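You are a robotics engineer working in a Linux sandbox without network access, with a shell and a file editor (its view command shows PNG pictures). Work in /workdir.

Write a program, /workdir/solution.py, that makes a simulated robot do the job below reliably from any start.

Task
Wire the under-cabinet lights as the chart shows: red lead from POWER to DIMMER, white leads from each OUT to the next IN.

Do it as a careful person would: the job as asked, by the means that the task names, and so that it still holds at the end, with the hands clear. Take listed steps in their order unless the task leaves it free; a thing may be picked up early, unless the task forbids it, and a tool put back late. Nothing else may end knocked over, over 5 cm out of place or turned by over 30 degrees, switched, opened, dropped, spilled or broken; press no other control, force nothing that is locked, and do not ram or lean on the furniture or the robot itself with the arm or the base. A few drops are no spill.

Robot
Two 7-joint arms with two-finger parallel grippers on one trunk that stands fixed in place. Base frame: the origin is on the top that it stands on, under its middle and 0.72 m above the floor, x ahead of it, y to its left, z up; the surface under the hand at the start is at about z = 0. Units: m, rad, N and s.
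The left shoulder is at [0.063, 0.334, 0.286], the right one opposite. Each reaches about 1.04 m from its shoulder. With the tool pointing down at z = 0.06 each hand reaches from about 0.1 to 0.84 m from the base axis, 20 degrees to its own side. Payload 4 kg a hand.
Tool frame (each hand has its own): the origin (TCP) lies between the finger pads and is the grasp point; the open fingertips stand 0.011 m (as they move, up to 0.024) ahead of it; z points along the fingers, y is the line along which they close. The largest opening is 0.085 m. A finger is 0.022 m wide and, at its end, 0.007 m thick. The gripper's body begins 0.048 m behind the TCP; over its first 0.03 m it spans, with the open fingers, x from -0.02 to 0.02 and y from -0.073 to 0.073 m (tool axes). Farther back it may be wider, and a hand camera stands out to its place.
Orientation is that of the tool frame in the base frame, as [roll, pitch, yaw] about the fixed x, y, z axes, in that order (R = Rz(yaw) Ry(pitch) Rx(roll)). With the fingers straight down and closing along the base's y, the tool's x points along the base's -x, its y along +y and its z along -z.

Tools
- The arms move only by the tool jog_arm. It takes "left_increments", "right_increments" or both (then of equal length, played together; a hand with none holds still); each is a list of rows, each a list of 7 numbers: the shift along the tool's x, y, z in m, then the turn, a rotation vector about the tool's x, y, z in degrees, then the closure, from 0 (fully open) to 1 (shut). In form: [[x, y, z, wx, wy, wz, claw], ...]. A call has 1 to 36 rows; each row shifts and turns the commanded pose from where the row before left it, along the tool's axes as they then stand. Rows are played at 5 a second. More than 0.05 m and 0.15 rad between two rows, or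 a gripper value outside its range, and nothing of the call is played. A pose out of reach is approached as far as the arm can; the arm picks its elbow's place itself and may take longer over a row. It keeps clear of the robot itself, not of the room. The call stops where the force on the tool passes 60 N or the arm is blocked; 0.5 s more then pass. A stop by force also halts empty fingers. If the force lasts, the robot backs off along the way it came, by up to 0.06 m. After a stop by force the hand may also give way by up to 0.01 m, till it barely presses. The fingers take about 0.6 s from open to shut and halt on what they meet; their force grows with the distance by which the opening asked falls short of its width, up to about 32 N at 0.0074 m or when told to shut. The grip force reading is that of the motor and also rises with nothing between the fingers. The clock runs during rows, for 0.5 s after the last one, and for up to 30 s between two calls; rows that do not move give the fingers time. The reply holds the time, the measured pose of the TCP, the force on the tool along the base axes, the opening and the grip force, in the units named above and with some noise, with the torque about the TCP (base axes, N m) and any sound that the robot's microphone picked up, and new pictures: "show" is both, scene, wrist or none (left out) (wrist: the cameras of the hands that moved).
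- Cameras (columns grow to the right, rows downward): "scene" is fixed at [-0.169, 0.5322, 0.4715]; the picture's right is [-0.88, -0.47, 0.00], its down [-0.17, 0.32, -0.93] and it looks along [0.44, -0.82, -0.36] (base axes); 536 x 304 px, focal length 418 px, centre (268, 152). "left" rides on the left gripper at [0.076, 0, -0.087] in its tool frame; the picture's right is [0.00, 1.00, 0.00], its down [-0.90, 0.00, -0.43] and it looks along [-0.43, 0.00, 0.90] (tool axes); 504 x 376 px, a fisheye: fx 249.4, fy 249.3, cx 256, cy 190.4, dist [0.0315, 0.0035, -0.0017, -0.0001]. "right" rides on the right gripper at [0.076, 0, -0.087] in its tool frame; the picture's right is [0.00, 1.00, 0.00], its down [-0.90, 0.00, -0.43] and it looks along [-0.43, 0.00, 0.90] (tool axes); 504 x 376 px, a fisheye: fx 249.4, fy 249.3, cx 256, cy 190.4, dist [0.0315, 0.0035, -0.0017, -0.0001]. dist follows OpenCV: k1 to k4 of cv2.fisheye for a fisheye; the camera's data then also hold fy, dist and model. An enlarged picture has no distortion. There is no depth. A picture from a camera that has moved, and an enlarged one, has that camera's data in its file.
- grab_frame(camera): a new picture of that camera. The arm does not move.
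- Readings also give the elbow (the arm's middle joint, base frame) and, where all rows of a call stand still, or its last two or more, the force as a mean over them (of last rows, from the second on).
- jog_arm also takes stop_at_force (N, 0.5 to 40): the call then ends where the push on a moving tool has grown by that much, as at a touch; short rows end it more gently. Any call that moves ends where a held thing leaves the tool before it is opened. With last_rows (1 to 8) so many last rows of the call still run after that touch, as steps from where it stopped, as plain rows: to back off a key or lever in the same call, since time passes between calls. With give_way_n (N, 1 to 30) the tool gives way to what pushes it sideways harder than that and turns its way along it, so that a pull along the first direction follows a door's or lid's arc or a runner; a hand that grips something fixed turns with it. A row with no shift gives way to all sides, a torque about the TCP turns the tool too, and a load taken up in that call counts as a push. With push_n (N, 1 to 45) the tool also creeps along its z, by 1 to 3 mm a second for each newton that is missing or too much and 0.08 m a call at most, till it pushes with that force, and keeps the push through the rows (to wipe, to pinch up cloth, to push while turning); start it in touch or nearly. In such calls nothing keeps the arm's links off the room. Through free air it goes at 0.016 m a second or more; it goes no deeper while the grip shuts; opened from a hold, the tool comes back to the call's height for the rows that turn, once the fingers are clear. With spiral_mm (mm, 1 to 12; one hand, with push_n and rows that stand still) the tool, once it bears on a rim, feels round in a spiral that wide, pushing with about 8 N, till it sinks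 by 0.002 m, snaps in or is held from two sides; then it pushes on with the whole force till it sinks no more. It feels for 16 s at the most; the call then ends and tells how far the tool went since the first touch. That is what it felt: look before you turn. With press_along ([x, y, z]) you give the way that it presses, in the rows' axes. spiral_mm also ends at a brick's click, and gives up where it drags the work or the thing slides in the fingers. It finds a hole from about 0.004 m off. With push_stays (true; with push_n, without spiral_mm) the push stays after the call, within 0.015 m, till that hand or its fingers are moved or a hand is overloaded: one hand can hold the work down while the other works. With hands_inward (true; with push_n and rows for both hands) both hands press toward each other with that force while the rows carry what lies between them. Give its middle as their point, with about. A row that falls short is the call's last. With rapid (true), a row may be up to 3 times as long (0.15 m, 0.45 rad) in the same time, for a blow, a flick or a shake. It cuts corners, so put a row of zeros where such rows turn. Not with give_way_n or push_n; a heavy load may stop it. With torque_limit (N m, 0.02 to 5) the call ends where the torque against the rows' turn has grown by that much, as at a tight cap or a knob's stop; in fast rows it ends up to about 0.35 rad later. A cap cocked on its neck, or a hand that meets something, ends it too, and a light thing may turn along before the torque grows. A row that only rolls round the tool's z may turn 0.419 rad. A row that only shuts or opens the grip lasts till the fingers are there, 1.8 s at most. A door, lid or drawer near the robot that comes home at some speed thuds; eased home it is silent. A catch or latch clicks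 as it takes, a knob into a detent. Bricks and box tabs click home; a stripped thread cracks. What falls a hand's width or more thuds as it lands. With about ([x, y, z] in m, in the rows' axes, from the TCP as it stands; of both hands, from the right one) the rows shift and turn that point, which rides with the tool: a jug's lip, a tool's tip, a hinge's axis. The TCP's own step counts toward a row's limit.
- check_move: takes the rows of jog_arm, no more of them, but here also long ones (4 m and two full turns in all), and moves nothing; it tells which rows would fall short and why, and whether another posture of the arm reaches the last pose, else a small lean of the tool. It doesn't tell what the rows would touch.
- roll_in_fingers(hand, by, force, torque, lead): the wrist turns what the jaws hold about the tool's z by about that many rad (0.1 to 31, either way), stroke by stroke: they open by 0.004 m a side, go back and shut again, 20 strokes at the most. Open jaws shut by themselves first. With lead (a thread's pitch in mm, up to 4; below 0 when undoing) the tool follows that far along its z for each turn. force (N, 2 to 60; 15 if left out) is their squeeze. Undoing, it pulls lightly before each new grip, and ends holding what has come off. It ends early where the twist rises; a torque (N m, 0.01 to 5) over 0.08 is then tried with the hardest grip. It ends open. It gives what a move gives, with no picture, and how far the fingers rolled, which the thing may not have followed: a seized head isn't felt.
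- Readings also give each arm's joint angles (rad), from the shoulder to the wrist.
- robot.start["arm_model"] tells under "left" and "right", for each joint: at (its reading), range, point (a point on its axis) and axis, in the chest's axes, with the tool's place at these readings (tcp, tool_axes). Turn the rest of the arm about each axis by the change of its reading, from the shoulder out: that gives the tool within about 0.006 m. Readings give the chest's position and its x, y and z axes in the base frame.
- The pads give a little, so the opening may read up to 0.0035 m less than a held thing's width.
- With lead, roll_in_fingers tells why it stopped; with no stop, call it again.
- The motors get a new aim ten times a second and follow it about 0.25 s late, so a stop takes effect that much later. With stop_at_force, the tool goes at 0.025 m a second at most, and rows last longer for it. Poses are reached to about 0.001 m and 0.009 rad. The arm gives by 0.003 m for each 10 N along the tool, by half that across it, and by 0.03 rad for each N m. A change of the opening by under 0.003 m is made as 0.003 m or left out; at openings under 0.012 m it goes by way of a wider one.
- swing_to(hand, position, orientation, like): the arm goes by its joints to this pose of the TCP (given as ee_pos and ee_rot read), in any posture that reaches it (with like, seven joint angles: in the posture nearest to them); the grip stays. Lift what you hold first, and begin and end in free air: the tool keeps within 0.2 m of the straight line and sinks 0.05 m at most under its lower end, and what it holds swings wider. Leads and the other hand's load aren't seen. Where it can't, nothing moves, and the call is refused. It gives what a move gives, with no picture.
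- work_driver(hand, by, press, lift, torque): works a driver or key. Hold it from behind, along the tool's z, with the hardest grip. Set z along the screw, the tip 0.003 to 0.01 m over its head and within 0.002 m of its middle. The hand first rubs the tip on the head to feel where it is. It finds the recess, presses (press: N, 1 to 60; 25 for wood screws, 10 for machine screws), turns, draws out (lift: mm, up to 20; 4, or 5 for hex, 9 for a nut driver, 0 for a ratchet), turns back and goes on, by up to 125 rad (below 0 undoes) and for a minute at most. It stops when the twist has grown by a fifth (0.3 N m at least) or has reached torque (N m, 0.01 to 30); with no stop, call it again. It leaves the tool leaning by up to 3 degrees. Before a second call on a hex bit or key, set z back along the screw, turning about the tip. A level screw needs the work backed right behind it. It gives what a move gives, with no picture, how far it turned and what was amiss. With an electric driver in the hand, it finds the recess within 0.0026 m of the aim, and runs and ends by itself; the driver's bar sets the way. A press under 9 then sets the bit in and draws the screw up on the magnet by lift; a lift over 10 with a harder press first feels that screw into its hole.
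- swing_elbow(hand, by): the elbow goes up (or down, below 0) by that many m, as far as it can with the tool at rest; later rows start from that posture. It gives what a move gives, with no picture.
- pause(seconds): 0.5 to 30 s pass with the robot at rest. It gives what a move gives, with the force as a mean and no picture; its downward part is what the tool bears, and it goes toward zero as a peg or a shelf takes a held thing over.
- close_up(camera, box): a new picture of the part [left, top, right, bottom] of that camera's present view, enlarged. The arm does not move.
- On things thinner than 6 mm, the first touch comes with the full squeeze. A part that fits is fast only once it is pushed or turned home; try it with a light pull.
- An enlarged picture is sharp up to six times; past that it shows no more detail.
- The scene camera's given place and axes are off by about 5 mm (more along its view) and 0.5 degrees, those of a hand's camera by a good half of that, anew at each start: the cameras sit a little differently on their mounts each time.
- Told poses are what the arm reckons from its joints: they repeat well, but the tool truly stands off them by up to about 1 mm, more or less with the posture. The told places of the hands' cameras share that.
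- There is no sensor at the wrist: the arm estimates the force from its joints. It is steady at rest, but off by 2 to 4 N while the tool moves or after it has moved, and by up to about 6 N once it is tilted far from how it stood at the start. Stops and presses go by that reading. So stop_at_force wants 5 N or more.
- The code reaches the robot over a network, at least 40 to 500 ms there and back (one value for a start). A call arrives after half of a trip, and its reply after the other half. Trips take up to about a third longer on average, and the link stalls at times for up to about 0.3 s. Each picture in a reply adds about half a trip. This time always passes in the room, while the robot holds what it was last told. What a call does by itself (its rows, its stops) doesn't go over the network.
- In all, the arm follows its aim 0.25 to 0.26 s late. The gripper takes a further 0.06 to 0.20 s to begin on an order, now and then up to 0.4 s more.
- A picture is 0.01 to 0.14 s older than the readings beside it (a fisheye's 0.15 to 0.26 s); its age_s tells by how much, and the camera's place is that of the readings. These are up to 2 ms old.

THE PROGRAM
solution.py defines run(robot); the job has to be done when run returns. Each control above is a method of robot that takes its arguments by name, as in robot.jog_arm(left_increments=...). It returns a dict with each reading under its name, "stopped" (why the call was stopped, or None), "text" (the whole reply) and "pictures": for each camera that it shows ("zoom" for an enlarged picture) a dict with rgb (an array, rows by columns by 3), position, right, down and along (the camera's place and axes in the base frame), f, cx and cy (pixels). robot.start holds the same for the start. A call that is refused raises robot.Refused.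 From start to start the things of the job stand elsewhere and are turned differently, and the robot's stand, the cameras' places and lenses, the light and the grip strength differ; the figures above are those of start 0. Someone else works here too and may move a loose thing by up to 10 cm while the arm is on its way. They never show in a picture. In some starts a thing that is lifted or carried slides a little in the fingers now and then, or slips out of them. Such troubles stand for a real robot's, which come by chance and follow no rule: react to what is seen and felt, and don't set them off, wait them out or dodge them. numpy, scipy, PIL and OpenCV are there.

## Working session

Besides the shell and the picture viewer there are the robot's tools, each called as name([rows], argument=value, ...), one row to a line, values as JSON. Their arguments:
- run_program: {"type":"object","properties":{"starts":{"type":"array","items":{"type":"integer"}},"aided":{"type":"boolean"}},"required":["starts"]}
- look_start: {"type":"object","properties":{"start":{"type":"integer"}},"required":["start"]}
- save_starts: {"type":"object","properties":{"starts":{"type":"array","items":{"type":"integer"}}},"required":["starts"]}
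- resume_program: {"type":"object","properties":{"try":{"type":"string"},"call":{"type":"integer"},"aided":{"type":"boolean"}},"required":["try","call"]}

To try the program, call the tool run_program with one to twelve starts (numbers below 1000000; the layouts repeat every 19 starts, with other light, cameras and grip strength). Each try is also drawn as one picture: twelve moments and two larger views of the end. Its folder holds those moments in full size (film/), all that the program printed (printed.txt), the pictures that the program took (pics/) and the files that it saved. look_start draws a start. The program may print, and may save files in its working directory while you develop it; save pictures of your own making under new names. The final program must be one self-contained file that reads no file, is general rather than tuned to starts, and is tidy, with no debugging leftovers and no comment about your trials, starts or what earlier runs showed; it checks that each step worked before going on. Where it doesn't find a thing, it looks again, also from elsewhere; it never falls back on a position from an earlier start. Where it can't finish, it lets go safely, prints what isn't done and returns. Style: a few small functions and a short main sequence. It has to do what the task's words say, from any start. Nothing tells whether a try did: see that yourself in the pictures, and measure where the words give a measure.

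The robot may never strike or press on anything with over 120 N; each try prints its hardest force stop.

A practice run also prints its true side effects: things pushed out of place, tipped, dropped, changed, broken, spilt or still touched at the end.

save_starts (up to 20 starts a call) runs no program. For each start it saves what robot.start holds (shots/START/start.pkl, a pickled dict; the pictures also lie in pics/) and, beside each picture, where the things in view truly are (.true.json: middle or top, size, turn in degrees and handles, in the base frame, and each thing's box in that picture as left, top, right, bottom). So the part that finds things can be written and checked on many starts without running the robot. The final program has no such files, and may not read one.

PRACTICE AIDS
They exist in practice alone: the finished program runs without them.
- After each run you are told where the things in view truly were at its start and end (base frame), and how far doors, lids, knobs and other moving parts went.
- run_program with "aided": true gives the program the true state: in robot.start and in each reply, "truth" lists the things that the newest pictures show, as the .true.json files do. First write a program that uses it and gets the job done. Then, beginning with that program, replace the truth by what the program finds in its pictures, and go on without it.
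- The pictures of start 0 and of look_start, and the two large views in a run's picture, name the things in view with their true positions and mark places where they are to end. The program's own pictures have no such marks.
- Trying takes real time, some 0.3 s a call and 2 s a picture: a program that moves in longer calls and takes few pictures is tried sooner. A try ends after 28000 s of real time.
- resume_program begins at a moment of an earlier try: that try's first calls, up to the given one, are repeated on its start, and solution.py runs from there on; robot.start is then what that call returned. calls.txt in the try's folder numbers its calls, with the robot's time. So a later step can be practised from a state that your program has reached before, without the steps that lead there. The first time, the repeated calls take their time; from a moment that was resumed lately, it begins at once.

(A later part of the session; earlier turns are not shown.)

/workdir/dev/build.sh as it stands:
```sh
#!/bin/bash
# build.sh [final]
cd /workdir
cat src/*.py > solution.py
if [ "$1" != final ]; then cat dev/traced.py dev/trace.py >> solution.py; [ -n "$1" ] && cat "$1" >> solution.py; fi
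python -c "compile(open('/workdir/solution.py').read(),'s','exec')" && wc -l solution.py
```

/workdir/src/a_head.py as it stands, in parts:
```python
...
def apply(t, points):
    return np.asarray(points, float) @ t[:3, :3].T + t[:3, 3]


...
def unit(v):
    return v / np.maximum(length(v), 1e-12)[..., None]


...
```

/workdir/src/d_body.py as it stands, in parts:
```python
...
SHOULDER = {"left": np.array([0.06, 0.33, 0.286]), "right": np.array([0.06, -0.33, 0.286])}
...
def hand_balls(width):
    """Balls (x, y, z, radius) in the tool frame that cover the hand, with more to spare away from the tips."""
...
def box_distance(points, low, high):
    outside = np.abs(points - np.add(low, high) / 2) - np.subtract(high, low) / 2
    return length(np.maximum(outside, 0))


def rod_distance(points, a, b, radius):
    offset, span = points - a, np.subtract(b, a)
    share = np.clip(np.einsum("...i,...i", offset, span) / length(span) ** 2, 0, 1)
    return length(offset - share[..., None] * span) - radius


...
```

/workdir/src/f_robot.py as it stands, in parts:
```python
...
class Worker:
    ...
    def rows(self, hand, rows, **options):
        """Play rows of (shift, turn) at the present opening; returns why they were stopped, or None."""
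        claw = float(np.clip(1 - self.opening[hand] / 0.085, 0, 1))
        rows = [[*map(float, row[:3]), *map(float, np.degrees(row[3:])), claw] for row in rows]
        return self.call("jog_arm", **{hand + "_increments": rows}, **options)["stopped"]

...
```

```bash
cd /workdir && cat src/g_job.py
```

```text
# ---------------------------------------------------------------- finding things

PLACES = [(0.135, 0.18), (0.135, -0.1), (-0.1, 0.18), (0.38, 0.18), (-0.15, -0.15), (0.42, -0.15)]


def survey(worker):
    """Find the rail from above the start, park both arms, and find the chart."""
    for hand in HANDS:
        tool = worker.tool(hand)
        worker.jog(hand, [shifted(tool, (0, 0, max(0.38 - tool[2, 3], 0)))], 0.03)
    views, starts = [], {hand: worker.joints(hand) for hand in HANDS}
    for k, (nod, turn) in enumerate(((0, 0), (0.4, 0), (0.2, 0.8), (0.2, 1.6), (0, 2.4))):
        for hand in HANDS:
            if k:
                posture = starts[hand] + (0, 0, 0, 0, 0, nod, -np.sign(starts[hand][6]) * turn)
                worker.swing(hand, np.clip(posture, LOWEST, HIGHEST))
            views.append(worker.picture(hand))
        rail = find_rail(views) if k else None
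        if rail is not None:
            worker.room = Room(rail, {hand: worker.joints(hand) for hand in HANDS})
            for hand in HANDS:
                worker.park(hand)
            return
    raise Setback("the rail with the lights is not to be seen")


def in_sight(room, view, point):
    """Whether a point is on the open bench, with nothing known between it and the camera."""
    sight = point + np.arange(0, 0.25, 0.008)[:, None] * unit(view.eye - point)
    seated = [rod_distance(sight, *apply(seat(room.rail, socket), [(PLUG_FRONT, 0, 0), (PLUG_TAIL, 0, 0)]), 0.008)
              for socket in room.plugged]
    on_bench = box_distance(apply(inverse(room.rail), point)[:2], *BENCH) == 0
    return on_bench and np.min([room.distance(sight, room.working), *seated]) > 0.003


def loose_plugs(room, view, colour, middle, reach):
    return [(score, plug) for score, plug in spot_plugs(view, colour, room, middle, reach)
            if score > 0.62 and in_sight(room, view, plug[:3, 3])]


def look_over(worker, colour, place):
    """Look down on a place of the bench: find the chart if it shows, and return the loose plugs of a colour."""
    room = worker.room
    view = worker.look(apply(room.rail, (*place, 0)), 0.46 if place == PLACES[0] else 0.38, facings=(0, np.pi), weight=2.0)
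    score, chart = find_chart([view], room.rail)
    if score > 0.7:
        room.chart = chart
    return loose_plugs(room, view, colour, apply(room.rail, (0.135, 0.08, 0)), (0.64, 0.42))


def look_for_tail(worker, colour, socket, attempt):
    """The loose plug of the lead that is in a socket."""
    room = worker.room
    anchor = apply(seat(room.rail, socket), (PLUG_TAIL, 0, 0))
    middle = (0.35 * anchor + 0.65 * worker.stray) * (1, 1, 0)
    view = worker.look(middle, 0.3, facings=[attempt * np.pi / 2] if attempt else ())
    plugs = [(score, plug) for score, plug in loose_plugs(room, view, colour, anchor, (0.3, 0.3))
             if length(apply(plug, (PLUG_TAIL, 0, 0)) - anchor) < CABLE + 0.02
             and apply(inverse(room.rail), plug[:3, 3])[1] < 0]
    if not plugs:
        raise Setback(f"the loose end of the lead in {socket} is not to be seen")
    return max(plugs, key=lambda found: found[0])[1]


def measure_plug(worker, hand, colour, expected):
    """The exact pose of the plug that should lie under the hand."""
    wide = worker.picture(hand)
    spots = [plug for _, plug in spot_plugs(wide, colour, worker.room, expected[:3, 3], (0.07, 0.07))
             if length(plug[:3, 3] - expected[:3, 3]) < 0.02 and abs(heading(inverse(expected) @ plug)) < 0.5]
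    if not spots:
        raise Setback("the plug is no longer where it was seen")
    view = worker.enlarged(hand, spots[0][:3, 3], 0.035, wide.table)
    plug, _, matched = fit_outline(view, view.edges[colour], PLUG_PARTS, spots[0], (0.005, 0.005, 0.0003, 0.01, 0.01, 0.2),
                                   (0.004, 0.002, 0.001, 0.001), 0.0012)
    if matched < 0.45:
        raise Setback("what lies there is not a plug lying flat")
    return flat_pose(*plug[:2, 3], PLUG_HALF, heading(plug))


# ---------------------------------------------------------------- handling a plug


def take(worker, plan, colour):
    """Grip the plan's plug and lift it clear of the bench; returns the tool's pose in the plug's frame."""
    hand = plan.hand
    if worker.opening[hand] != OPEN:
        worker.fingers(hand, OPEN)
    plug = measure_plug(worker, hand, colour, plan.plug)
    _, near, around, lifted = pick_way(plug, plan.grip)
    worker.jog(hand, [near, around @ pose((0, 0, -0.016))])
    worker.tried.append(plug[:3, 3])
    if not worker.creep(hand, around):
        raise Setback("the fingers do not get round the plug")
    worker.fingers(hand, 0)
    grip = inverse(plug) @ worker.tool(hand)
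    if not 0.0105 < worker.width(hand) < 0.015:
        raise Setback(f"the fingers closed to {worker.width(hand)} m, which is no plug")
    grip[1, 3] = 0
    worker.enlarged(hand, plug[:3, 3], 0.02, worker.lens[hand].table)
    worker.jog(hand, [lifted])
    return grip


def carry_lead(worker, plan):
    """Lift a whole lead by its plug, carry it hanging, and lay it out before the socket."""
    hand, room = plan.hand, worker.room
    held = inverse(plan.grip)

    def hanging(tools):
        plugs = tools @ held
        lead = (plugs @ (-0.07, 0, 0, 1))[:, None, :3] - np.linspace((0, 0, 0.05), (0, 0, 0.24), 5)
        return np.minimum(plugs[:, 2, 3] - CARRY_HEIGHT + 0.04, room.distance(lead, hand).min(1) - 0.015)

    tops = np.array([pose(apply(plan.plug, (-back, 0, CARRY_HEIGHT))) @ pose(turn=tilt) @ flat_pose(0, 0, 0, heading(plan.plug))
                     for back in (0.03, 0.1) for tilt in itertools.product((-0.6, -0.3, 0, 0.3, 0.6), (-0.6, -0.3, 0, 0.3, 0.6), (0,))]) @ plan.grip
    worker.move(hand, [posture for _, posture in worker.ranked(hand, tops, 30 * np.maximum(-hanging(tops), 0))])
    worker.move(hand, [plan.lay[0]], hanging)
    worker.stray = (worker.tool(hand) @ held)[:3, 3] - 0.04 * room.rail[:3, 1]
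    for posture in (*plan.lay[1:], plan.put):
        worker.swing(hand, posture)


def tether(room, hand, grip, socket):
    """A rule for a plug whose lead is in a socket: how much of the lead is to spare."""
    anchor = apply(seat(room.rail, socket), (PLUG_TAIL, 0, 0))

    def slack(tools):
        tails = (tools @ inverse(grip) @ (PLUG_TAIL, 0, 0, 1))[:, :3]
        line = np.linspace(anchor, tails, 8)[2:]
        return np.minimum(CABLE - 0.02 - length(tails - anchor), room.robot_distance(line, hand).min(0) + 0.03)

    return slack


def press(worker, hand, grip, home):
    """Push the held plug on step by step until it has snapped in or sticks; returns how far it is from home."""
    def short():
        return -(inverse(home) @ worker.tool(hand) @ inverse(grip))[0, 3]

    step = np.r_[0.0015 * grip[0, :3], 0, 0, 0]
    first, steps = short(), 0
    while steps < 36:
        snapped = "snap" in worker.heard
        count = 1 if snapped else 2 if steps else 6
        worker.rows(hand, [step] * count)
        steps += count
        push = -home[:3, 0] @ worker.force(hand)
        if snapped or short() < -0.003 or push > (13 if short() > PIN - 0.0012 else 40):
            break
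    left = short()
    worker.rows(hand, [-step * (steps - (first - left) / 0.0015) / 4] * 4)
    return left


def plug_in(worker, plan, grip):
    """Bring the held plug to its socket and press it home; where the pin meets the rim, feel for the hole."""
    hand = plan.hand
    worker.call("pause", seconds=0.5)
    worker.enlarged(hand, (worker.tool(hand) @ inverse(grip))[:3, 3], 0.02, worker.lens[hand].table)
    home = seat(worker.room.rail, plan.socket, plan.roll)
    _, above, before, _ = socket_way(home) @ grip
    worker.heard = ""
    worker.jog(hand, [above])
    if not worker.creep(hand, before):
        raise Setback("something is in the way before the socket")
    worker.jog(hand, [before])
    if press(worker, hand, grip, home) > PIN - 0.0012:
        worker.rows(hand, np.zeros((3, 6)), push_n=9, spiral_mm=5, press_along=grip[0, :3].tolist())
        felt = home.copy()
        felt[:3, 3] = apply(worker.tool(hand) @ inverse(grip), (PLUG_FRONT + PIN, 0, 0))
        worker.jog(hand, [felt @ pose((-PLUG_FRONT - PIN, 0, 0)) @ grip])
        press(worker, hand, grip, home)
    if "snap" not in worker.heard:
        raise Setback("the plug did not snap in")
    worker.room.plugged.add(plan.socket)


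def let_go(worker, hand):
    """Open the fingers a little and draw them back."""
    worker.fingers(hand, AJAR)
    worker.jog(hand, [worker.tool(hand) @ pose((0, 0, -0.07))])


def give_back(worker, plan):
    """Free the hand after a setback; a plug that it still holds is first brought down to the bench."""
    hand = plan.hand
    plug = worker.tool(hand) @ inverse(plan.grip)
    if worker.opening[hand] == 0 and worker.width(hand) > 0.002:
        if plug[2, 3] < 0.04:
            worker.jog(hand, [plug @ pose((-0.006, 0, 0)) @ plan.grip], 0.003)
        else:
            worker.move(hand, [plan.pick])
            worker.creep(hand, shifted(plan.plug, (0, 0, 0.006)) @ plan.grip)
            worker.stray = plan.plug[:3, 3]
    elif worker.opening[hand] == 0:
        worker.stray = plug[:3, 3]
    let_go(worker, hand)


# ---------------------------------------------------------------- the job


def carry_out(worker, plan, colour, carry):
    """Take the plan's plug, carry it to its socket and plug it in; the hand is free afterwards in any case."""
    worker.calibrate(plan.hand)
    worker.move(plan.hand, [plan.pick])
    try:
        grip = take(worker, plan, colour)
        carry(grip)
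        plug_in(worker, plan, grip)
    except Setback:
        give_back(worker, plan)
        raise
    let_go(worker, plan.hand)


def plug_first(worker, puts, lays, colour, sockets, attempt):
    """Find a loose lead and put one of its plugs into one of two sockets."""
    room = worker.room
    places = PLACES if worker.stray is None else [tuple(apply(inverse(room.rail), worker.stray)[:2])] + PLACES
    plugs = [(1 - score + 0.7 * sum(length(plug[:3, 3] - spot) < 0.02 for spot in worker.tried)
              - 3 * (apply(inverse(room.rail), plug[:3, 3])[1] < 0), plug)
             for score, plug in look_over(worker, colour, places[max(attempt - 1, 0) % len(places)])]
    plans = first_plans(room, puts, lays, plugs, sockets) if plugs and room.chart is not None else []
    if not plans:
        raise Setback(f"no {colour} plug is to be seen that a hand can take")
    carry_out(worker, plans[0], colour, lambda grip: carry_lead(worker, plans[0]))


def plug_second(worker, puts, colour, first, second, attempt):
    """Find the loose end of the lead in the first socket and put it into the second."""
    room = worker.room
    plans = second_plans(room, puts, look_for_tail(worker, colour, first, attempt), first, second)
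    if not plans:
        raise Setback("no hand can take the loose end where it lies")
    plan = plans[0]
    carry_out(worker, plan, colour, lambda grip: worker.move(plan.hand, [plan.put], tether(room, plan.hand, grip, first)))


def keep_trying(step, times):
    """Call step(attempt) until it goes through; returns whether it did."""
    for attempt in range(times):
        try:
            step(attempt)
            return True
        except Setback as setback:
            print("setback:", setback)
    return False


def wire(worker, puts, lays, colour, sockets):
    """Put one lead between two sockets."""
    worker.stray, worker.tried = None, []
    if keep_trying(lambda attempt: plug_first(worker, puts, lays, colour, sockets, attempt), 4):
        first, second = sorted(sockets, key=lambda socket: socket not in worker.room.plugged)
        return keep_trying(lambda attempt: plug_second(worker, puts, colour, first, second, attempt), 4)
    return False


def run(robot):
    worker = Worker(robot)
    survey(worker)
    room = worker.room
    look_over(worker, "red", PLACES[0])
    worker.calibrate(room.working)
    puts = {(hand, socket): rate_puts(room, hand, socket) for hand in HANDS for socket in SOCKETS}
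    lays = {a: rate_lays(room, puts, a, b) for _, *pair in WIRING for a, b in (pair, pair[::-1])}
    for colour, *sockets in wiring_order(room, puts, lays):
        if not wire(worker, puts, lays, colour, sockets):
            break
    worker.park(room.working)
```

```bash
cd /workdir && cat src/c_view.py
```

```text
# ---------------------------------------------------------------- pictures


class View:
    """A picture, its camera's pose and lens, and the pose and opening of the hand that took it."""

    def __init__(self, picture, tool, width, correction, table=None):
        self.rgb = picture["rgb"].astype(np.float32)
        told = np.eye(4)
        told[:3] = np.column_stack([picture[key] for key in ("right", "down", "along", "position")])
        self.tool, self.width = tool, width
        self.shift = tool @ correction @ inverse(tool)
        self.camera = self.shift @ told
        self.eye = self.camera[:3, 3]
        self.focal = np.array([picture["f"], picture.get("fy", picture["f"])])
        self.centre = np.array([picture["cx"], picture["cy"]])
        self.fisheye = picture["dist"] if picture.get("model") == "fisheye" else None
        self.table = table_colour(self) if table is None else table
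        red, green, blue = np.moveaxis(np.log(self.rgb + 8) - self.table, 2, 0)
        self.tint = {"white": np.clip(np.minimum(blue, 1.5 * green + 0.3) / 0.9, 0, 1),
                     "red": np.clip((red - green) / 0.7, 0, 1) * (red > -0.6)}
        self.edges = {"white": self.rgb[..., 2].copy(), "red": 100 * np.maximum(red - green, 0) * np.minimum(np.exp(red + 0.7), 1)}

    def project(self, points):
        local = (points - self.eye) @ self.camera[:3, :3]
        if self.fisheye is None:
            return local[..., :2] / np.maximum(local[..., 2:], 1e-4) * self.focal + self.centre
        angle = np.arctan2(length(local[..., :2]), local[..., 2])
        bent = angle * (1 + angle ** 2 * np.polyval(self.fisheye[::-1], angle ** 2))
        return unit(local[..., :2]) * bent[..., None] * self.focal + self.centre

    def sample(self, image, points):
        """The image's values at a 2-D array of points in space."""
        return cv2.remap(image, self.project(points).astype(np.float32), None, cv2.INTER_LINEAR,
                         borderMode=cv2.BORDER_REPLICATE)

    def shows(self, points):
        """Which points lie within the picture and are not behind the camera's own gripper."""
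        pixel = self.project(points)
        seen = np.all((pixel > 2) & (pixel < np.subtract(self.rgb.shape[1::-1], 3)), axis=-1)
        if self.fisheye is not None:
            seen &= length(pixel - self.centre) < 262
        eye, local = apply(inverse(self.tool), self.eye), apply(inverse(self.tool), points)
        for x in (-0.012, 0.0, 0.012, 0.021):
            share = (eye[0] - x) / np.maximum(eye[0] - local[..., 0], 1e-6)
            y, z = (eye[k] + share * (local[..., k] - eye[k]) for k in (1, 2))
            out = np.abs(y) - self.width / 2
            tip = finger_tip(self.width)
            finger = (x < 0.02) & (z < tip + 0.002) & (out > -0.001) & (out < 0.016)
            linkage = (z < tip - 0.034) & (out > -0.003 + 0.9 * (z - tip + 0.04)) & (np.abs(y) < 0.08)
            seen &= ~((share < 1) & (finger | linkage))
        return seen


def finger_tip(width):
    """How far the fingertips stand ahead of the tool's origin at this opening."""
    return 0.024 - 0.013 * (width / 0.085) ** 2


class Grid:
    """Evenly spaced points on a level plane; rows run along the frame's y, columns along its x."""

    def __init__(self, frame, low, high, step, z):
        self.frame, self.low, self.step, self.z = frame, np.array(low), step, z
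        columns, rows = np.meshgrid(*(np.arange(int((b - a) / step)) for a, b in zip(low, high)))
        self.points = self.place(np.dstack([columns, rows]))

    def place(self, cells):
        flat = self.low + np.asarray(cells) * self.step
        return apply(self.frame, np.concatenate([flat, np.full_like(flat[..., :1], self.z)], axis=-1))


def table_colour(view):
    """The logarithm of the commonest warm colour under the camera."""
    around = Grid(flat_pose(*view.eye[:2], 0, 0), (-1, -1), (1, 1), 0.03, 0).points
    around = view.eye * (1, 1, 0) + (around - view.eye * (1, 1, 0)) * min(0.4, 1.5 * view.eye[2])
    seen = view.shows(around)
    logs = np.log((view.sample(view.rgb, around)[seen] if seen.sum() > 50 else view.rgb[::8, ::8].reshape(-1, 3)) + 8)
    near = length(logs[:, None] - logs[None, ::5]) < 0.15
    warm = logs[:, 0] - logs[:, 2] >= np.percentile(logs[:, 0] - logs[:, 2], 60)
    return np.median(logs[near[:, np.argmax(near[warm].sum(0))]], axis=0).astype(np.float32)


def overhead(views, colour, grid):
    """From -1 to 1, whether the views show that colour at the grid's points; 0 where none shows the point."""
    seen = np.array([view.shows(grid.points) for view in views])
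    layers = np.array([2 * view.sample(view.tint[colour], grid.points) - 1 for view in views])
    return ((seen * layers).sum(0) / np.maximum(seen.sum(0), 1)).astype(np.float32)


def match_pattern(image, grid, pattern, reach, yaws, count=1):
    """The best (score, level pose) pairs at which pattern(x, y), with weights from -1 to 1, matches an image."""
    cells = int(reach / grid.step)
    x, y = np.meshgrid(*[np.arange(-cells, cells + 1) * grid.step] * 2)
    best, best_yaw = np.full(image.shape, -1.0), np.zeros(image.shape)
    for yaw in yaws:
        weights = pattern(x * np.cos(yaw) + y * np.sin(yaw), y * np.cos(yaw) - x * np.sin(yaw)).astype(np.float32)
        score = cv2.filter2D(image, -1, weights / np.abs(weights).sum(), borderType=cv2.BORDER_CONSTANT)
        best_yaw[score > best] = yaw
        best = np.maximum(best, score)
    rows, columns = np.nonzero(best == ndimage.maximum_filter(best, int(0.6 * cells) * 2 + 1))
    peaks = sorted(zip(best[rows, columns], rows, columns), reverse=True)[:count]
    return [(score, flat_pose(*grid.place((column, row))[:2], 0, best_yaw[row, column] + heading(grid.frame)))
            for score, row, column in peaks]


def outline(parts, eye, spacing):
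    """Points on the silhouette of convex parts as seen from eye, and the outward normals there."""
    points, normals = [], []
    for vertices, radius in parts:
        along = unit(vertices.mean(0) - eye)
        across = np.linalg.svd(along[None])[2][1:]
        flat = (vertices - eye) @ across.T / ((vertices - eye) @ along)[:, None]
        hull = vertices[cv2.convexHull((flat * 1e3).astype(np.float32), returnPoints=False)[:, 0]]
        for a, b in zip(hull, np.roll(hull, -1, axis=0)):
            count = int(length(b - a) / spacing + 0.5)
            normal = unit(np.cross(a - eye, b - a))
            normal *= np.sign(normal @ (a - vertices.mean(0)))
            points += [a + (b - a) * (k + 0.5) / count + radius * normal for k in range(count)]
            normals += [normal] * count
    return np.reshape(points, (-1, 3)), np.reshape(normals, (-1, 3))


def edge_offsets(view, image, points, normals, reach):
    """How far along each normal the image falls most steeply, and by which share it falls there."""
    pixel = length(points - view.eye) / view.focal[0]
    step = np.maximum(0.5 * pixel, reach / 25)
    offsets = np.arange(-30, 31) * step[:, None]
    profile = view.sample(image, points[:, None] + offsets[..., None] * normals[:, None])
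    fall = -ndimage.gaussian_filter1d(profile, 1.5, axis=1, order=1)
    share = fall / (ndimage.gaussian_filter1d(profile, 2.5, axis=1) + 20)
    peak = np.argmax(share * (np.abs(offsets) <= np.maximum(reach, 2 * pixel)[:, None]), axis=1)
    window = np.maximum(fall, 0) ** 2 * (np.abs(np.arange(61) - peak[:, None] + 0.5) < 4) + 1e-9
    return (window * offsets).sum(1) / window.sum(1), 4 * share[np.arange(len(peak)), peak], pixel


def fit_outline(view, image, parts, guess, leeway, reaches, spacing):
    """Move a thing's pose until its silhouette lies on the image's edges.

    leeway holds the standard deviations of the guess along and about the thing's own axes.
    Returns the pose, its information matrix and the share of the visible silhouette that was matched.
    """
    found, prior = guess, np.diag(1 / np.square(leeway))
    information, matched = np.zeros((6, 6)), 0.0
    for reach in reaches:
        points, normals = outline(parts, apply(inverse(found), view.eye), spacing)
        seen = view.shows(apply(found, points))
        if seen.sum() < 8:
            return guess, np.zeros((6, 6)), 0.0
        points, normals = points[seen], normals[seen]
        offset, contrast, pixel = edge_offsets(view, image, apply(found, points), normals @ found[:3, :3].T, reach)
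        rows, noise = np.hstack([normals, np.cross(points, normals)]), 0.5 * pixel + 1e-4
        moved, change = unpose(inverse(guess) @ found), np.zeros(6)
        for tolerance in reach * np.array([1, 0.5, 0.3, 0.2, 0.15]):
            miss = (offset - rows @ change) / np.maximum(tolerance, noise)
            weight = (contrast > 0.12) / (1 + miss ** 2) ** 2 / noise ** 2 / 4
            information = rows.T * weight @ rows
            change = np.linalg.solve(information + prior, rows.T * weight @ offset - prior @ moved)
        found = found @ pose(change[:3], change[3:])
        matched = np.mean((contrast > 0.12) & (np.abs(offset - rows @ change) < 2 * noise))
    return found, information, matched


def rail_pattern(x, y):
    """Four white tops with darker gaps and borders."""
    x = x + 1.5 * PITCH
    index = np.clip(np.round(x / PITCH), 0, 3)
    beside, behind = np.abs(x - index * PITCH), np.abs(y)
    top = (beside < 0.04) & (behind < 0.037)
    gap = (beside > 0.052) & (beside < 0.12) & (behind < 0.037)
    border = (beside < 0.07) & (behind > 0.047) & (behind < 0.057)
    return top * 1.0 - gap * 1.0 - border * 0.5


def bare_share(views, grid):
    """The share of a grid's points at which the views show the table's warm colour."""
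    logs = np.vstack([np.log(v.sample(v.rgb, grid.points)[v.shows(grid.points)] + 8) - v.table for v in views])
    return np.mean(logs[:, 0] - logs[:, 2] > -0.3) if len(logs) > 100 else 0.4


def find_rail(views):
    """The rail's rough pose, or None; the black power supply marks its first end."""
    grid = Grid(np.eye(4), (-0.3, -0.9), (1.2, 0.9), 0.006, 0.038)
    (score, middle), = match_pattern(overhead(views, "white", grid), grid, rail_pattern, 0.33,
                                     np.radians(np.arange(0, 180, 2)))
    choices = [middle @ flat_pose(0, 0, 0, yaw) @ pose((-1.5 * PITCH, -0.04, 0)) for yaw in (0, np.pi)]
    bare = [bare_share(views, Grid(rail, (-0.19, 0.012), (-0.08, 0.072), 0.004, 0.012)) for rail in choices]
    return choices[int(np.argmin(bare))] if score > 0.55 and min(bare) < min(0.15, max(bare) - 0.12) else None


def chart_pattern(x, y):
    """The chart's front foot: white behind it, table before it and past its ends."""
    along = np.abs(x) - CHART_WIDTH / 2
    sheet = (along < 0) & (y > 0.002) & (y < 0.014)
    before = (along < 0.04) & (y < -0.002) & (y > -0.014)
    past = (along > 0.006) & (along < 0.04) & (y >= -0.002) & (y < 0.01)
    return sheet * 1.0 - before - past


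def find_chart(views, rail):
    """The score and pose of the best place for the chart on the bench behind the rail."""
    grid = Grid(rail, (-0.45, 0.1), (0.75, 0.5), 0.003, 0)
    return match_pattern(overhead(views, "white", grid), grid, chart_pattern, 0.255,
                         np.radians(np.arange(-30, 31)))[0]


def plug_pattern(x, y):
    """A plug's body and tail, with bare table beside them and past the pin."""
    y = np.abs(y)
    body = (np.abs(x) < 0.011) & (y < 0.0055)
    tail = (x < -0.013) & (x > -0.03) & (y < 0.002)
    beside = (np.abs(x) < 0.012) & (y > 0.0105) & (y < 0.0135)
    shoulders = (np.abs(x) > 0.018) & (np.abs(x) < 0.025) & (y > 0.006) & (y < 0.01)
    ahead = (x > 0.026) & (x < 0.033) & (y < 0.006)
    return body + 1.5 * tail - 1.0 * beside - shoulders - ahead


def spot_plugs(view, colour, room, middle, reach):
    """(score, rough pose) of what looks like a plug lying on the bench near a point."""
    grid = Grid(flat_pose(*middle[:2], 0, heading(room.rail)), -np.array(reach), reach, 0.001, PLUG_HALF)
    found = match_pattern(overhead([view], colour, grid), grid, plug_pattern, 0.035,
                          np.radians(np.arange(0, 360, 7.5)), 12)
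    return [(score, plug @ pose((0, 0, PLUG_HALF))) for score, plug in found if score > 0.45]
```

```bash
cd /workdir && cat dev/x3.py dev/t20.py dev/t22.py; cat dev/traced.py dev/trace.py; cat dev/rep.sh; cat dev/ld.py
```

```text
def run(robot):
    w = Worker(robot); _worker[:] = [w]
    w.room = Room(flat_pose(0.408,-0.104,0,-0.047), {h: w.joints(h) for h in HANDS})
    w.room.chart = flat_pose(0.68,0.19,0,0.07)
    w.park("left"); w.park("right")
    rng = np.random.default_rng(2); out = []
    col, trunk = (0.06,-0.33), (-0.01,0)
    jobs = [("left",col,0,200,0.013),("right",col,0,140,0.013),("left",col,1.57,50,0.032),("left",col,2.6,60,0.032),("right",col,-1.57,40,0.032),("right",col,3.14,40,0.032),
            ("right",trunk,0,70,0.013),("left",trunk,0.4,70,0.013),("right",trunk,-1.6,60,0.032),("left",trunk,1.6,60,0.032),("left",trunk,2.6,30,0.032)]
    for h, c, az, n, width in jobs:
        tight = c == col and az == 0
        bases = [flat_pose(*c,0.12,az) @ pose((0.16,0,0)) @ grip_pose(1,l) for l in ((0.2,) if tight else (0,0.3,0.5))]
        try:
            w.move(h, [p for _, p in w.ranked(h, bases)])
        except Setback as e:
            print(h,c,az,e); continue
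        w.fingers(h, width)
        T = w.tool(h); claw = 1-width/0.085
        for k in range(n):
            lean = np.radians(rng.uniform(-10,30) if h=="left" or not tight else rng.uniform(15,42)); roll = np.radians(rng.uniform(-50,50) if tight else rng.uniform(-20,20))
            if h=="right" and not tight and c==col: lean=np.radians(rng.uniform(25,42))
            yaw = az+rng.uniform(-0.15,0.2); off = rng.uniform(-0.07,0.07)
            spin = 0 if tight or k%2 else rng.uniform(-1,1)
            plug = flat_pose(*c,0.026 if tight else rng.choice([0.007,0.026,0.08]),yaw) @ pose((0.15,off,0),(roll,0,0))
            G = grip_pose(1, lean) @ pose(turn=(0,0,spin))
            A = plug @ G; B = plug @ pose((-0.15,0,0)) @ G
            rows = [unpose(inverse(a)@b) for a,b in ((T,A),(A,B))]
            r = robot.check_move(**{h+"_increments": [[*map(float,x[:3]),*map(float,np.degrees(x[3:])),claw] for x in rows]})
            out.append((h,c,width,lean,roll,A,B,r["text"],w.joints(h)))
    _pickle.dump(out, open("probe.pkl","wb"))
    print(len(out))
exec(open('/workdir/dev/ld.py').read())
import re,collections
P=pickle.load(open('/workdir/runs/024_start12/probe.pkl','rb'))
C=collections.Counter();rows=[]
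for h,side,lean,roll,yaw,off,A,B,t in P:
    m=re.search(r"\(row (\d): (.*?); short by ([\d.]+) m and ([\d.]+)",t)
    C[h,m and m.group(1),m and m.group(2)]+=1
    if m and m.group(1)=='3' and 'meet' in m.group(2):
        d=float(m.group(3));T=B.copy();T[:3,3]+=unit(A[:3,3]-B[:3,3])*d
        b=hand_balls(0.013);p=apply(T,b[:,:3]);top=SHOULDER['right']
        g=np.minimum(rod_distance(p,top*(1,1,0),top,0.046),rod_distance(p,top,top+(0,0,0.01),0.068))-b[:,3]
        k=g.argmin();rows.append((h[0],side,round(np.degrees(lean)),round(np.degrees(roll)),round(off*1000),round(g[k]*1000,1),(b[k]*1000).round().astype(int).tolist(),round(p[k,2],3),T))
for k,v in C.items(): print(k,v)
pickle.dump(rows,open('/workdir/dev/limits.pkl','wb'))
G=collections.defaultdict(list)
for r in rows: G[tuple(r[6])].append(r[5])
for k,v in G.items(): print(k,len(v),np.percentile(v,[0,25,50,75,100]))
exec(open('/workdir/dev/ld.py').read())
rows=pickle.load(open('/workdir/dev/limits.pkl','rb'))
F=[r for r in rows if r[6][3]==4];Ts=np.array([r[-1] for r in F])
def f1(x):
    c=np.array([0.06+x[0],-0.33+x[1],x[2]]);P=np.array([[sx*x[4],sy*x[5],x[6]] for sx in(1,-1) for sy in (1,-1)])
    W=P@Ts[:,:3,:3].swapaxes(1,2)+Ts[:,None,:3,3]
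    return length(W-c).min(1)-x[3]
def f2(x):
    P=np.array([[sx*x[4],sy*x[5],x[6]] for sx in(1,-1) for sy in (1,-1)])
    W=P@Ts[:,:3,:3].swapaxes(1,2)+Ts[:,None,:3,3]
    return rod_distance(W,np.array([0.06+x[0],-0.33+x[1],x[2]]),(0.06+x[0],-0.33+x[1],0.3),0).min(1)-x[3]
for f in (f1,f2):
  for z0 in (0.04,0.07):
    s=least_squares(f,[0,0,z0,0.07,0.005,0.01,0.015],loss='soft_l1',f_scale=0.001);print((s.x*1000).round(1),(1000*np.percentile(f(s.x),[0,10,50,90,100])).round(1))
for r in sorted([r for r in rows if r[6][3]!=4],key=lambda r:(r[6],r[3])): print(*r[:6],r[7],end=' | ')

TRACED = "survey look_over look_for_tail measure_plug take carry_lead plug_in let_go wiring_order give_back".split()


# ================================================================ development tracing (not part of the final program)
import pickle as _pickle, time as _time, traceback as _traceback
np.set_printoptions(precision=4, suppress=True, linewidth=200)
_log = open("log.txt", "w", buffering=1)
_count = [0]


def _say(*a):
    print(*a, file=_log)


def _short(r):
    return " | ".join(l for l in r["text"].split("\n") if not l.startswith(("left", "right", "chest", "t:")))[:330]


_call = Worker.call


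def _traced(self, name, **kw):
    try:
        r = _call(self, name, **kw)
    except Setback as e:
        _count[0] += 1
        _say(_count[0], "REFUSED", name, kw, e)
        raise
    _count[0] += 1
    h = kw.get("hand") or kw.get("camera") or ("left" if "left_increments" in kw else "right" if "right_increments" in kw else None)
    st = self.state
    if name in ("grab_frame", "close_up"):
        p = r["pictures"]["zoom" if name == "close_up" else h]
        room = self.room
        _pickle.dump(dict(p=p, hand=h, st={k: v for k, v in st.items() if k not in ("pictures", "text")}, mount=self.mount[h],
                          rail=room and room.rail, chart=room and room.chart, plugged=room and set(room.plugged), step=list(_stack)),
                     open(f"v{_count[0]:03d}.pkl", "wb"))
        _say(_count[0], name, h)
    elif name == "swing_to":
        _say(_count[0], f"t{st['t']:.0f} swing", h[0], st[h + "_ee_pos"], np.round(kw["like"], 2).tolist(), "dq", round(float(np.abs(self.joints(h) - kw["like"]).max()), 2), st[h + "_wrist_force"], st[h + "_width"], _short(r))
    elif _quiet[0]:
        pass
    elif name == "jog_arm":
        _say(_count[0], f"t{st['t']:.0f} jog", h[0], len(kw[h + "_increments"]), {k: v for k, v in kw.items() if "incr" not in k and k != "press_along"}, st[h + "_ee_pos"], np.round(self.joints(h), 2).tolist(), st[h + "_wrist_force"], st[h + "_width"], _short(r))
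    elif name != "pause":
        _say(_count[0], name, _short(r))
    return r


Worker.call = _traced
_stack = []


def _describe(x):
    if isinstance(x, Plan):
        g = int(np.argmin(np.abs(GRIP_POSES - x.grip).sum((1, 2))))
        return f"[{x.cost:.1f} {x.hand} {x.socket} side{GRIPS[g][0]} lean{np.degrees(GRIPS[g][1]):.0f} roll{np.degrees(x.roll):.0f} plug{_describe(x.plug)}]"
    if isinstance(x, np.ndarray) and x.shape == (4, 4):
        if _worker and _worker[0].room and abs(x[2, 2] - 1) < 0.3:
            y = inverse(_worker[0].room.rail) @ x
            return f"(u{y[0, 3]:.4f} v{y[1, 3]:.4f} z{y[2, 3]:.4f} h{np.degrees(heading(y)):.0f})"
        return str(unpose(x))
    if isinstance(x, (list, tuple)):
        return "[" + " ".join(_describe(y) for y in x[:8]) + "]"
    if isinstance(x, float):
        return f"{x:.2f}"
    return str(x) if isinstance(x, (str, int, bool)) or x is None else "."


_worker = []


def _wrap(name):
    f = globals()[name]

    def g(*a, **k):
        if a and isinstance(a[0], Worker):
            _worker[:] = [a[0]]
        _stack.append(name)
        _say(">>", name, *[_describe(x) for x in a if isinstance(x, (Plan, str, int))])
        t = _time.process_time()
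        try:
            out = f(*a, **k)
        except Setback as e:
            _say("!!", name, e)
            raise
        finally:
            _stack.pop()
        _say("<<", name, _describe(out), f"cpu {_time.process_time() - t:.1f}")
        return out
    globals()[name] = g


for _name in TRACED:
    if _name in globals():
        _wrap(_name)
_adjust = adjust


def adjust(rail, sightings):
    place, mounts = _adjust(rail, sightings)
    _say("   adjust", place[:3, 3], round(np.degrees(heading(place)), 2), [(1000 * unpose(m)).round(1).tolist() for m in mounts.values()],
         "resid", [(1000 * unpose(inverse(place) @ t @ mounts[h] @ inverse(t) @ s)).round(1).tolist() for h, t, s, _ in sightings[-3:]])
    return place, mounts


_fit = fit_outline


def fit_outline(view, image, parts, guess, *a, **k):
    out = _fit(view, image, parts, guess, *a, **k)
    _say("   fit", "modules" if parts is MODULE_PARTS else "plug", round(float(out[2]), 2), (1000 * unpose(inverse(guess) @ out[0])).round(1).tolist())
    return out


_press = press


def press(worker, hand, grip, home):
    curve, rows = [], worker.rows

    def spy(*a, **k):
        out = rows(*a, **k)
        d = 1000 * unpose(inverse(home) @ worker.tool(hand) @ inverse(grip))
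        curve.append((d, home[:3, :3].T @ worker.state[hand + "_wrist_force"], "snap" in worker.heard))
        return out
    _say("   press from", (1000 * unpose(inverse(home) @ worker.tool(hand) @ inverse(grip))).round(1))
    worker.rows = spy
    _quiet[0] = True
    try:
        return _press(worker, hand, grip, home)
    finally:
        _quiet[0] = False
        del worker.rows
        _say("   press", _count[0], " ".join(f"{d[0]:.1f}:{-f[0]:.0f}{'*' * s}" for d, f, s in curve), "end", curve[-1][0].round(1), curve[-1][1].round(1))


_quiet = [False]
_run = run


def run(robot):
    try:
        _run(robot)
    except Exception:
        print(_traceback.format_exc()[-900:])
    w = _worker[0]
    print("END t", w.state["t"], "calls", _count[0], "plugged", w.room and len(w.room.plugged))
#!/bin/bash
# rep.sh RUN : short report
for d in /workdir/runs/$1*; do echo "== $(basename $d) $(tail -1 $d/printed.txt)"
grep -h "^!!\|REFUSED\|stopped" $d/log.txt | cut -c1-${2:-170} | uniq
grep -h "   press [0-9]" $d/log.txt | python -c "
import sys,re
o=[]
for l in sys.stdin:
    p=re.findall(r'(-?\d+\.\d):(-?\d+)(\*?)',l);e=re.search(r'end \[(.*?)\]',l).group(1).split()
    o.append(f\"{max(int(x[1]) for x in p[:-2] or p)}N{'' if p[-1][2] else ' NOSNAP'}({e[0]},{e[1]},{e[2]})\")
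print('  ',*o)"
done
import glob,pickle,sys,os
src=''.join(open(f).read() for f in sorted(glob.glob('/workdir/src/*.py')))
exec(compile(src,'src','exec'))
np.set_printoptions(precision=4,suppress=True,linewidth=170)
def toolof(st,h):
    T=np.eye(4);T[:3,:3]=Rotation.from_euler('xyz',st[h+'_ee_rot']).as_matrix();T[:3,3]=st[h+'_ee_pos'];return T
def mk(p,st,h,corr=np.eye(4),table=None):
    v=View(p,toolof(st,h),st[h+'_width'],corr,table);v.hand=h
    return v
def survey_views(s):
    d=glob.glob(f'/workdir/runs/00[67]_start{s}')[0];out=[]
    for f in sorted(glob.glob(d+'/p0*.pkl')):
        p,st,_=pickle.load(open(f,'rb'));out.append(mk(p,st,f.split('_')[-1][:-4]))
    return out
def draw(v,P,col=(0,255,0),im=None,k=1):
    if im is None: im=cv2.resize(v.rgb.astype(np.uint8),None,fx=k,fy=k,interpolation=cv2.INTER_CUBIC)
    for u in v.project(np.asarray(P)):
        u=(u+0.5)*k-0.5
        if 0<=u[0]<im.shape[1]-1 and 0<=u[1]<im.shape[0]-1: im[int(round(u[1])),int(round(u[0]))]=col
    return im
def sheet(ims,cols,f='/workdir/dev/s.png'):
    ims=[np.dstack([i]*3) if i.ndim==2 else i for i in ims]
    H=max(i.shape[0] for i in ims);W=max(i.shape[1] for i in ims)
    o=np.zeros(((len(ims)+cols-1)//cols*H,cols*W,3),np.uint8)
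    for k,i in enumerate(ims): o[k//cols*H:k//cols*H+i.shape[0],k%cols*W:k%cols*W+i.shape[1]]=i
    cv2.imwrite(f,o[:,:,::-1])
def truth0(s):
    import json;T={}
    for c in ['scene','left','right']:
        for t in json.load(open(f'/workdir/shots/{s}/pics/000_{c}.true.json'))['things']: T[(t['name'],tuple(t['centre']))]=t
    return list(T.values())
def loadv(f,table=None):
    d=pickle.load(open(f,'rb'));v=mk(d['p'],d['st'],d['hand'],d['mount'],table);v.d=d;v.name=os.path.basename(f)[:-4];return v
def views_of(run):
    out=[];tab={}
    for f in sorted(glob.glob(f'/workdir/runs/{run}*/v*.pkl'),key=lambda f:int(os.path.basename(f)[1:-4])):
        d=pickle.load(open(f,'rb'));z=d['p'].get('model')!='fisheye'
        try: v=loadv(f,tab.get(d['hand']) if z else None)
        except Exception: v=loadv(f,np.zeros(3))
        tab[d['hand']]=v.table;out.append(v)
    return out
def label(v,im=None):
    im=v.rgb.astype(np.uint8).copy() if im is None else im
    cv2.putText(im,v.name+' '+(v.d['step'][-1] if v.d['step'] else ''),(5,18),0,0.6,(255,255,0),2);return im
```

```bash
cd /workdir && cat > dev/t23.py <<'EOF'
exec(open('/workdir/dev/ld.py').read())
import re,collections
P=pickle.load(open('/workdir/runs/025_start14/probe.pkl','rb'))
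C=collections.Counter();rows=[]
for h,c,width,lean,roll,A,B,t,q in P:
    m=re.search(r"\(row (\d): (.*?); short by ([\d.]+) m and ([\d.]+)",t)
    az=round(np.arctan2(A[1,3]-c[1],A[0,3]-c[0])/0.8)
    C[h,c,width,az,m and m.group(1),m and m.group(2)]+=1
    if m and m.group(1)=='2' and 'meet' in m.group(2):
        d=float(m.group(3));T=B.copy();T[:3,3]+=unit(A[:3,3]-B[:3,3])*d
        b=hand_balls(width);p=apply(T,b[:,:3]);top=SHOULDER['right']
        if c[1]<-0.1: g=np.minimum(rod_distance(p,top*(1,1,0),top,0.046),rod_distance(p,top,top+(0,0,0.01),0.068))-b[:,3]
        else:
            g=np.min([rod_distance(p,(-0.01, 0, 0), (-0.01, 0, 0.05), 0.05),rod_distance(p,(-0.01, 0, 0.1), (-0.18, 0, 0.85), 0.028),box_distance(p, (-0.12, -0.032, 0.07), (0.062, 0.032, 0.105))],axis=0)-b[:,3]
        k=g.argmin();rows.append((h[0],c,width,az,round(np.degrees(lean)),round(np.degrees(roll)),round(g[k]*1000,1),(b[k]*1000).round().astype(int).tolist(),round(p[k,2],3),T))
for k,v in C.items(): print(k,v)
pickle.dump(rows,open('/workdir/dev/limits2.pkl','wb'))
G=collections.defaultdict(list)
for r in rows: G[r[0],r[1],r[2],r[7][0],abs(r[7][1]),r[7][2],r[7][3]].append((r[6],r[8]))
for k,v in sorted(G.items()): v=np.array(v);print(k,len(v),np.percentile(v[:,0],[0,25,50,75,100]),v[:,1].min(),v[:,1].max())
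print(P[0][7])
EOF
python dev/t23.py
```

```text
('left', (0.06, -0.33), 0.013, 0, '2', "the arm would meet the robot's body") 98
('left', (0.06, -0.33), 0.013, -1, '1', 'joint 4 at its end (1 is at the shoulder)') 15
('left', (0.06, -0.33), 0.013, 0, '1', 'joint 4 at its end (1 is at the shoulder)') 65
('left', (0.06, -0.33), 0.013, 1, '2', "the arm would meet the robot's body") 14
('left', (0.06, -0.33), 0.013, 0, '2', 'the arm would meet the other arm') 4
('left', (0.06, -0.33), 0.013, 1, '2', 'the arm would meet the other arm') 1
('left', (0.06, -0.33), 0.013, -1, '2', "the arm would meet the robot's body") 2
('left', (0.06, -0.33), 0.013, 1, None, None) 1
('right', (0.06, -0.33), 0.013, 0, '2', "the arm would meet the robot's body") 77
('right', (0.06, -0.33), 0.013, 0, '2', 'joint 4 at its end (1 is at the shoulder)') 33
('right', (0.06, -0.33), 0.013, 1, '2', "the arm would meet the robot's body") 14
('right', (0.06, -0.33), 0.013, 1, '2', 'joint 4 at its end (1 is at the shoulder)') 5
('right', (0.06, -0.33), 0.013, -1, '2', 'joint 4 at its end (1 is at the shoulder)') 4
('right', (0.06, -0.33), 0.013, -1, '2', "the arm would meet the robot's body") 6
('right', (0.06, -0.33), 0.013, 0, None, None) 1
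('left', (0.06, -0.33), 0.032, 2, '2', "the arm would meet the robot's body") 31
('left', (0.06, -0.33), 0.032, 3, '1', "the arm would meet the robot's body") 2
('left', (0.06, -0.33), 0.032, 2, '1', "the arm would meet the robot's body") 1
('left', (0.06, -0.33), 0.032, 3, '2', "the arm would meet the robot's body") 29
('left', (0.06, -0.33), 0.032, 1, '2', "the arm would meet the robot's body") 2
('left', (0.06, -0.33), 0.032, 2, '2', 'the arm would meet the other arm') 8
('left', (0.06, -0.33), 0.032, 1, '1', 'joint 7 at its end (1 is at the shoulder)') 2
('left', (0.06, -0.33), 0.032, 3, '2', 'the arm would meet the other arm') 14
('left', (0.06, -0.33), 0.032, 2, '1', 'the arm would meet the other arm') 1
('left', (0.06, -0.33), 0.032, 2, '2', 'joint 7 at its end (1 is at the shoulder)') 1
('left', (0.06, -0.33), 0.032, 3, '1', 'the arm would meet the other arm') 1
('left', (0.06, -0.33), 0.032, 4, '2', "the arm would meet the robot's body") 7
('left', (0.06, -0.33), 0.032, 4, '2', 'the arm would meet the other arm') 6
('left', (0.06, -0.33), 0.032, 4, '1', 'the arm is stretched') 2
('left', (0.06, -0.33), 0.032, 4, '1', "the arm would meet the robot's body") 1
('left', (0.06, -0.33), 0.032, 4, '2', 'joint 4 at its end (1 is at the shoulder)') 1
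('left', (0.06, -0.33), 0.032, 3, '2', 'joint 4 at its end (1 is at the shoulder)') 1
('right', (0.06, -0.33), 0.032, -2, '2', 'joint 4 at its end (1 is at the shoulder)') 15
('right', (0.06, -0.33), 0.032, -3, '2', "the arm would meet the robot's body") 5
('right', (0.06, -0.33), 0.032, -2, '2', "the arm would meet the robot's body") 20
('right', (0.06, -0.33), 0.032, -3, '2', 'joint 4 at its end (1 is at the shoulder)') 4
('right', (0.06, -0.33), 0.032, -1, '2', 'joint 4 at its end (1 is at the shoulder)') 2
('right', (0.06, -0.33), 0.032, -4, '2', 'joint 1, 4 at its end (1 is at the shoulder)') 6
('right', (0.06, -0.33), 0.032, 4, '2', 'joint 1, 4 at its end (1 is at the shoulder)') 4
('right', (0.06, -0.33), 0.032, -4, '2', "the arm would meet the robot's body") 6
('right', (0.06, -0.33), 0.032, 4, '2', 'joint 4 at its end (1 is at the shoulder)') 4
('right', (0.06, -0.33), 0.032, 3, '2', 'joint 1, 4 at its end (1 is at the shoulder)') 2
('right', (0.06, -0.33), 0.032, 3, '2', "the arm would meet the robot's body") 3
('right', (0.06, -0.33), 0.032, 4, '2', "the arm would meet the robot's body") 3
('right', (0.06, -0.33), 0.032, -4, '2', 'joint 4 at its end (1 is at the shoulder)') 4
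('right', (0.06, -0.33), 0.032, -3, '2', 'joint 1, 4 at its end (1 is at the shoulder)') 2
('right', (-0.01, 0), 0.013, 0, '2', "the arm would meet the robot's body") 58
('right', (-0.01, 0), 0.013, 1, '2', "the arm would meet the robot's body") 6
('right', (-0.01, 0), 0.013, -1, '1', 'joint 4 at its end (1 is at the shoulder)') 1
('right', (-0.01, 0), 0.013, -1, '2', 'joint 4 at its end (1 is at the shoulder)') 2
('right', (-0.01, 0), 0.013, -1, '2', "the arm would meet the robot's body") 2
('right', (-0.01, 0), 0.013, 0, '2', 'joint 4 at its end (1 is at the shoulder)') 1
('left', (-0.01, 0), 0.013, 0, '2', "the arm would meet the robot's body") 37
('left', (-0.01, 0), 0.013, 1, '1', 'joint 4 at its end (1 is at the shoulder)') 14
('left', (-0.01, 0), 0.013, 1, '2', "the arm would meet the robot's body") 16
('left', (-0.01, 0), 0.013, 0, None, None) 2
('left', (-0.01, 0), 0.013, 1, '2', 'joint 4, 7 at its end (1 is at the shoulder)') 1
('left', (-0.01, 0), 0.032, 3, '2', "the arm would meet the robot's body") 18
('left', (-0.01, 0), 0.032, 4, '1', "the arm would meet the robot's body") 1
('left', (-0.01, 0), 0.032, 4, '2', "the arm would meet the robot's body") 8
('left', (-0.01, 0), 0.032, 3, '2', 'joint 4 at its end (1 is at the shoulder)') 2
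('left', (-0.01, 0), 0.032, -4, '2', "the arm would meet the robot's body") 1
('l', (-0.01, 0), 0.013, -40, 0, -98, 28) 7 [-14.   -13.15  -8.1   -6.7   -2.1 ] 0.179 0.202
('l', (-0.01, 0), 0.013, -8, 17, -28, 12) 6 [-12.     -7.45   -3.05   -1.275   1.2  ] 0.074 0.079
('l', (-0.01, 0), 0.013, -8, 34, -42, 12) 8 [-12.    -11.925  -8.95   -5.      2.3  ] 0.067 0.096
('l', (-0.01, 0), 0.013, -5, 13, 2, 6) 11 [-6.5 -6.5 -6.5 -6.5 -6.5] 0.099 0.104
('l', (-0.01, 0), 0.013, 0, 0, -150, 52) 1 [-11.3 -11.3 -11.3 -11.3 -11.3] 0.249 0.249
('l', (-0.01, 0), 0.013, 0, 0, -105, 48) 6 [-26.    -21.4   -16.15  -15.025  -7.8  ] 0.124 0.13
('l', (-0.01, 0), 0.013, 0, 18, -66, 26) 7 [-24.8  -23.45 -18.6  -15.35  -3.8 ] 0.093 0.113
('l', (-0.01, 0), 0.013, 0, 51, -67, 24) 6 [-24.  -24.  -24.  -20.7  -8.6] 0.082 0.172
('l', (-0.01, 0), 0.013, 5, 13, -6, 6) 1 [-4.6 -4.6 -4.6 -4.6 -4.6] 0.102 0.102
('l', (-0.01, 0), 0.032, -40, 0, -120, 28) 1 [-19.5 -19.5 -19.5 -19.5 -19.5] 0.226 0.226
('l', (-0.01, 0), 0.032, -40, 0, -98, 28) 6 [-23.3   -21.475 -20.3   -16.8    -6.2  ] 0.14 0.206
('l', (-0.01, 0), 0.032, 0, 0, -105, 48) 4 [-32.    -29.075 -27.55  -23.7   -13.8  ] 0.118 0.148
('l', (-0.01, 0), 0.032, 0, 18, -66, 26) 9 [-25.6 -23.5 -21.  -19.1  -9.4] 0.093 0.113
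('l', (-0.01, 0), 0.032, 0, 53, -67, 24) 7 [-24.  -24.  -24.  -18.8  -4. ] 0.088 0.181
('l', (0.06, -0.33), 0.013, -40, 0, -98, 28) 52 [-1.1    2.875  4.85   6.25  12.6  ] 0.107 0.153
('l', (0.06, -0.33), 0.013, -8, 10, 20, 4) 30 [ 7.4   11.45  12.8   13.175 14.6  ] 0.024 0.038
('l', (0.06, -0.33), 0.013, 0, 0, -250, 56) 20 [-18.1   -15.075 -11.8    -2.725   4.9  ] 0.278 0.295
('l', (0.06, -0.33), 0.013, 0, 51, -67, 24) 17 [-0.5  3.2  4.2  6.  11.4] 0.107 0.126
('l', (0.06, -0.33), 0.032, -40, 0, -120, 28) 1 [-7.1 -7.1 -7.1 -7.1 -7.1] 0.139 0.139
('l', (0.06, -0.33), 0.032, -40, 0, -98, 28) 36 [-9.9  -4.65 -1.7   0.1   5.9 ] 0.112 0.206
('l', (0.06, -0.33), 0.032, -8, 20, 19, 4) 11 [-2.9   4.45  6.3   6.7  10.4 ] 0.018 0.093
('l', (0.06, -0.33), 0.032, -8, 43, -44, 12) 2 [6.1  6.25 6.4  6.55 6.7 ] 0.07 0.092
('l', (0.06, -0.33), 0.032, 0, 0, -250, 56) 29 [-29.2 -19.7 -17.5 -13.   -3.3] 0.266 0.294
('l', (0.06, -0.33), 0.032, 0, 0, -200, 54) 7 [-21.1  -14.65  -5.8   -4.55  -3.6 ] 0.288 0.298
('l', (0.06, -0.33), 0.032, 0, 53, -67, 24) 11 [-5.7 -2.8 -1.8 -0.8  3.2] 0.086 0.179
('r', (-0.01, 0), 0.013, -40, 0, -120, 28) 2 [-14.5 -14.  -13.5 -13.  -12.5] 0.212 0.215
('r', (-0.01, 0), 0.013, -40, 0, -98, 28) 6 [-14.2  -12.2  -11.7   -6.25   2.5 ] 0.133 0.199
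('r', (-0.01, 0), 0.013, -8, 17, -28, 12) 7 [-11.    -5.4   -2.4    0.55   3.9 ] 0.072 0.079
('r', (-0.01, 0), 0.013, -8, 34, -42, 12) 4 [-11.7    -5.25   -2.85   -1.475   1.9  ] 0.095 0.1
('r', (-0.01, 0), 0.013, -5, 13, -6, 6) 1 [-2.9 -2.9 -2.9 -2.9 -2.9] 0.106 0.106
('r', (-0.01, 0), 0.013, -5, 13, 2, 6) 9 [-6.5 -6.5 -6.5 -6.5 -4. ] 0.095 0.104
('r', (-0.01, 0), 0.013, 0, 0, -105, 48) 5 [-23.3 -22.2 -20.6 -15.3 -10.8] 0.124 0.129
('r', (-0.01, 0), 0.013, 0, 18, -66, 26) 14 [-26.    -20.25  -18.75  -14.775  -8.   ] 0.085 0.113
('r', (-0.01, 0), 0.013, 0, 51, -67, 24) 13 [-24.  -24.  -23.6  -9.3  -7.7] 0.077 0.168
('r', (-0.01, 0), 0.013, 5, 13, 2, 6) 3 [-6.5  -6.5  -6.5  -6.45 -6.4 ] 0.1 0.105
('r', (-0.01, 0), 0.013, 8, 17, -28, 12) 1 [-0.8 -0.8 -0.8 -0.8 -0.8] 0.116 0.116
('r', (-0.01, 0), 0.013, 8, 34, -42, 12) 1 [-12. -12. -12. -12. -12.] 0.091 0.091
('r', (0.06, -0.33), 0.013, -40, 0, -98, 28) 4 [ 6.1    7.075  8.4    9.75  10.8  ] 0.117 0.134
('r', (0.06, -0.33), 0.013, -8, 10, 20, 4) 87 [ 6.3  11.65 13.6  15.15 16.8 ] 0.022 0.04
('r', (0.06, -0.33), 0.013, -8, 17, -28, 12) 1 [9.7 9.7 9.7 9.7 9.7] 0.047 0.047
('r', (0.06, -0.33), 0.013, -8, 34, -42, 12) 1 [13.5 13.5 13.5 13.5 13.5] 0.083 0.083
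('r', (0.06, -0.33), 0.013, 8, 10, 20, 4) 4 [ 7.6    8.725 11.3   13.775 14.6  ] 0.03 0.033
('r', (0.06, -0.33), 0.032, -8, 20, 19, 4) 35 [-11.3    5.15   8.    13.1   15.8 ] 0.01 0.097
('r', (0.06, -0.33), 0.032, 0, 53, -67, 24) 2 [ 5.5   7.15  8.8  10.45 12.1 ] 0.096 0.099
left hand would fall short: row 2 (row 2: the arm would meet the robot's body; short by 0.113 m and 0.0 rad; no clear posture reaches the last pose from here)
```

```bash
cd /workdir && dev/build.sh
```

```text
1304 solution.py
```

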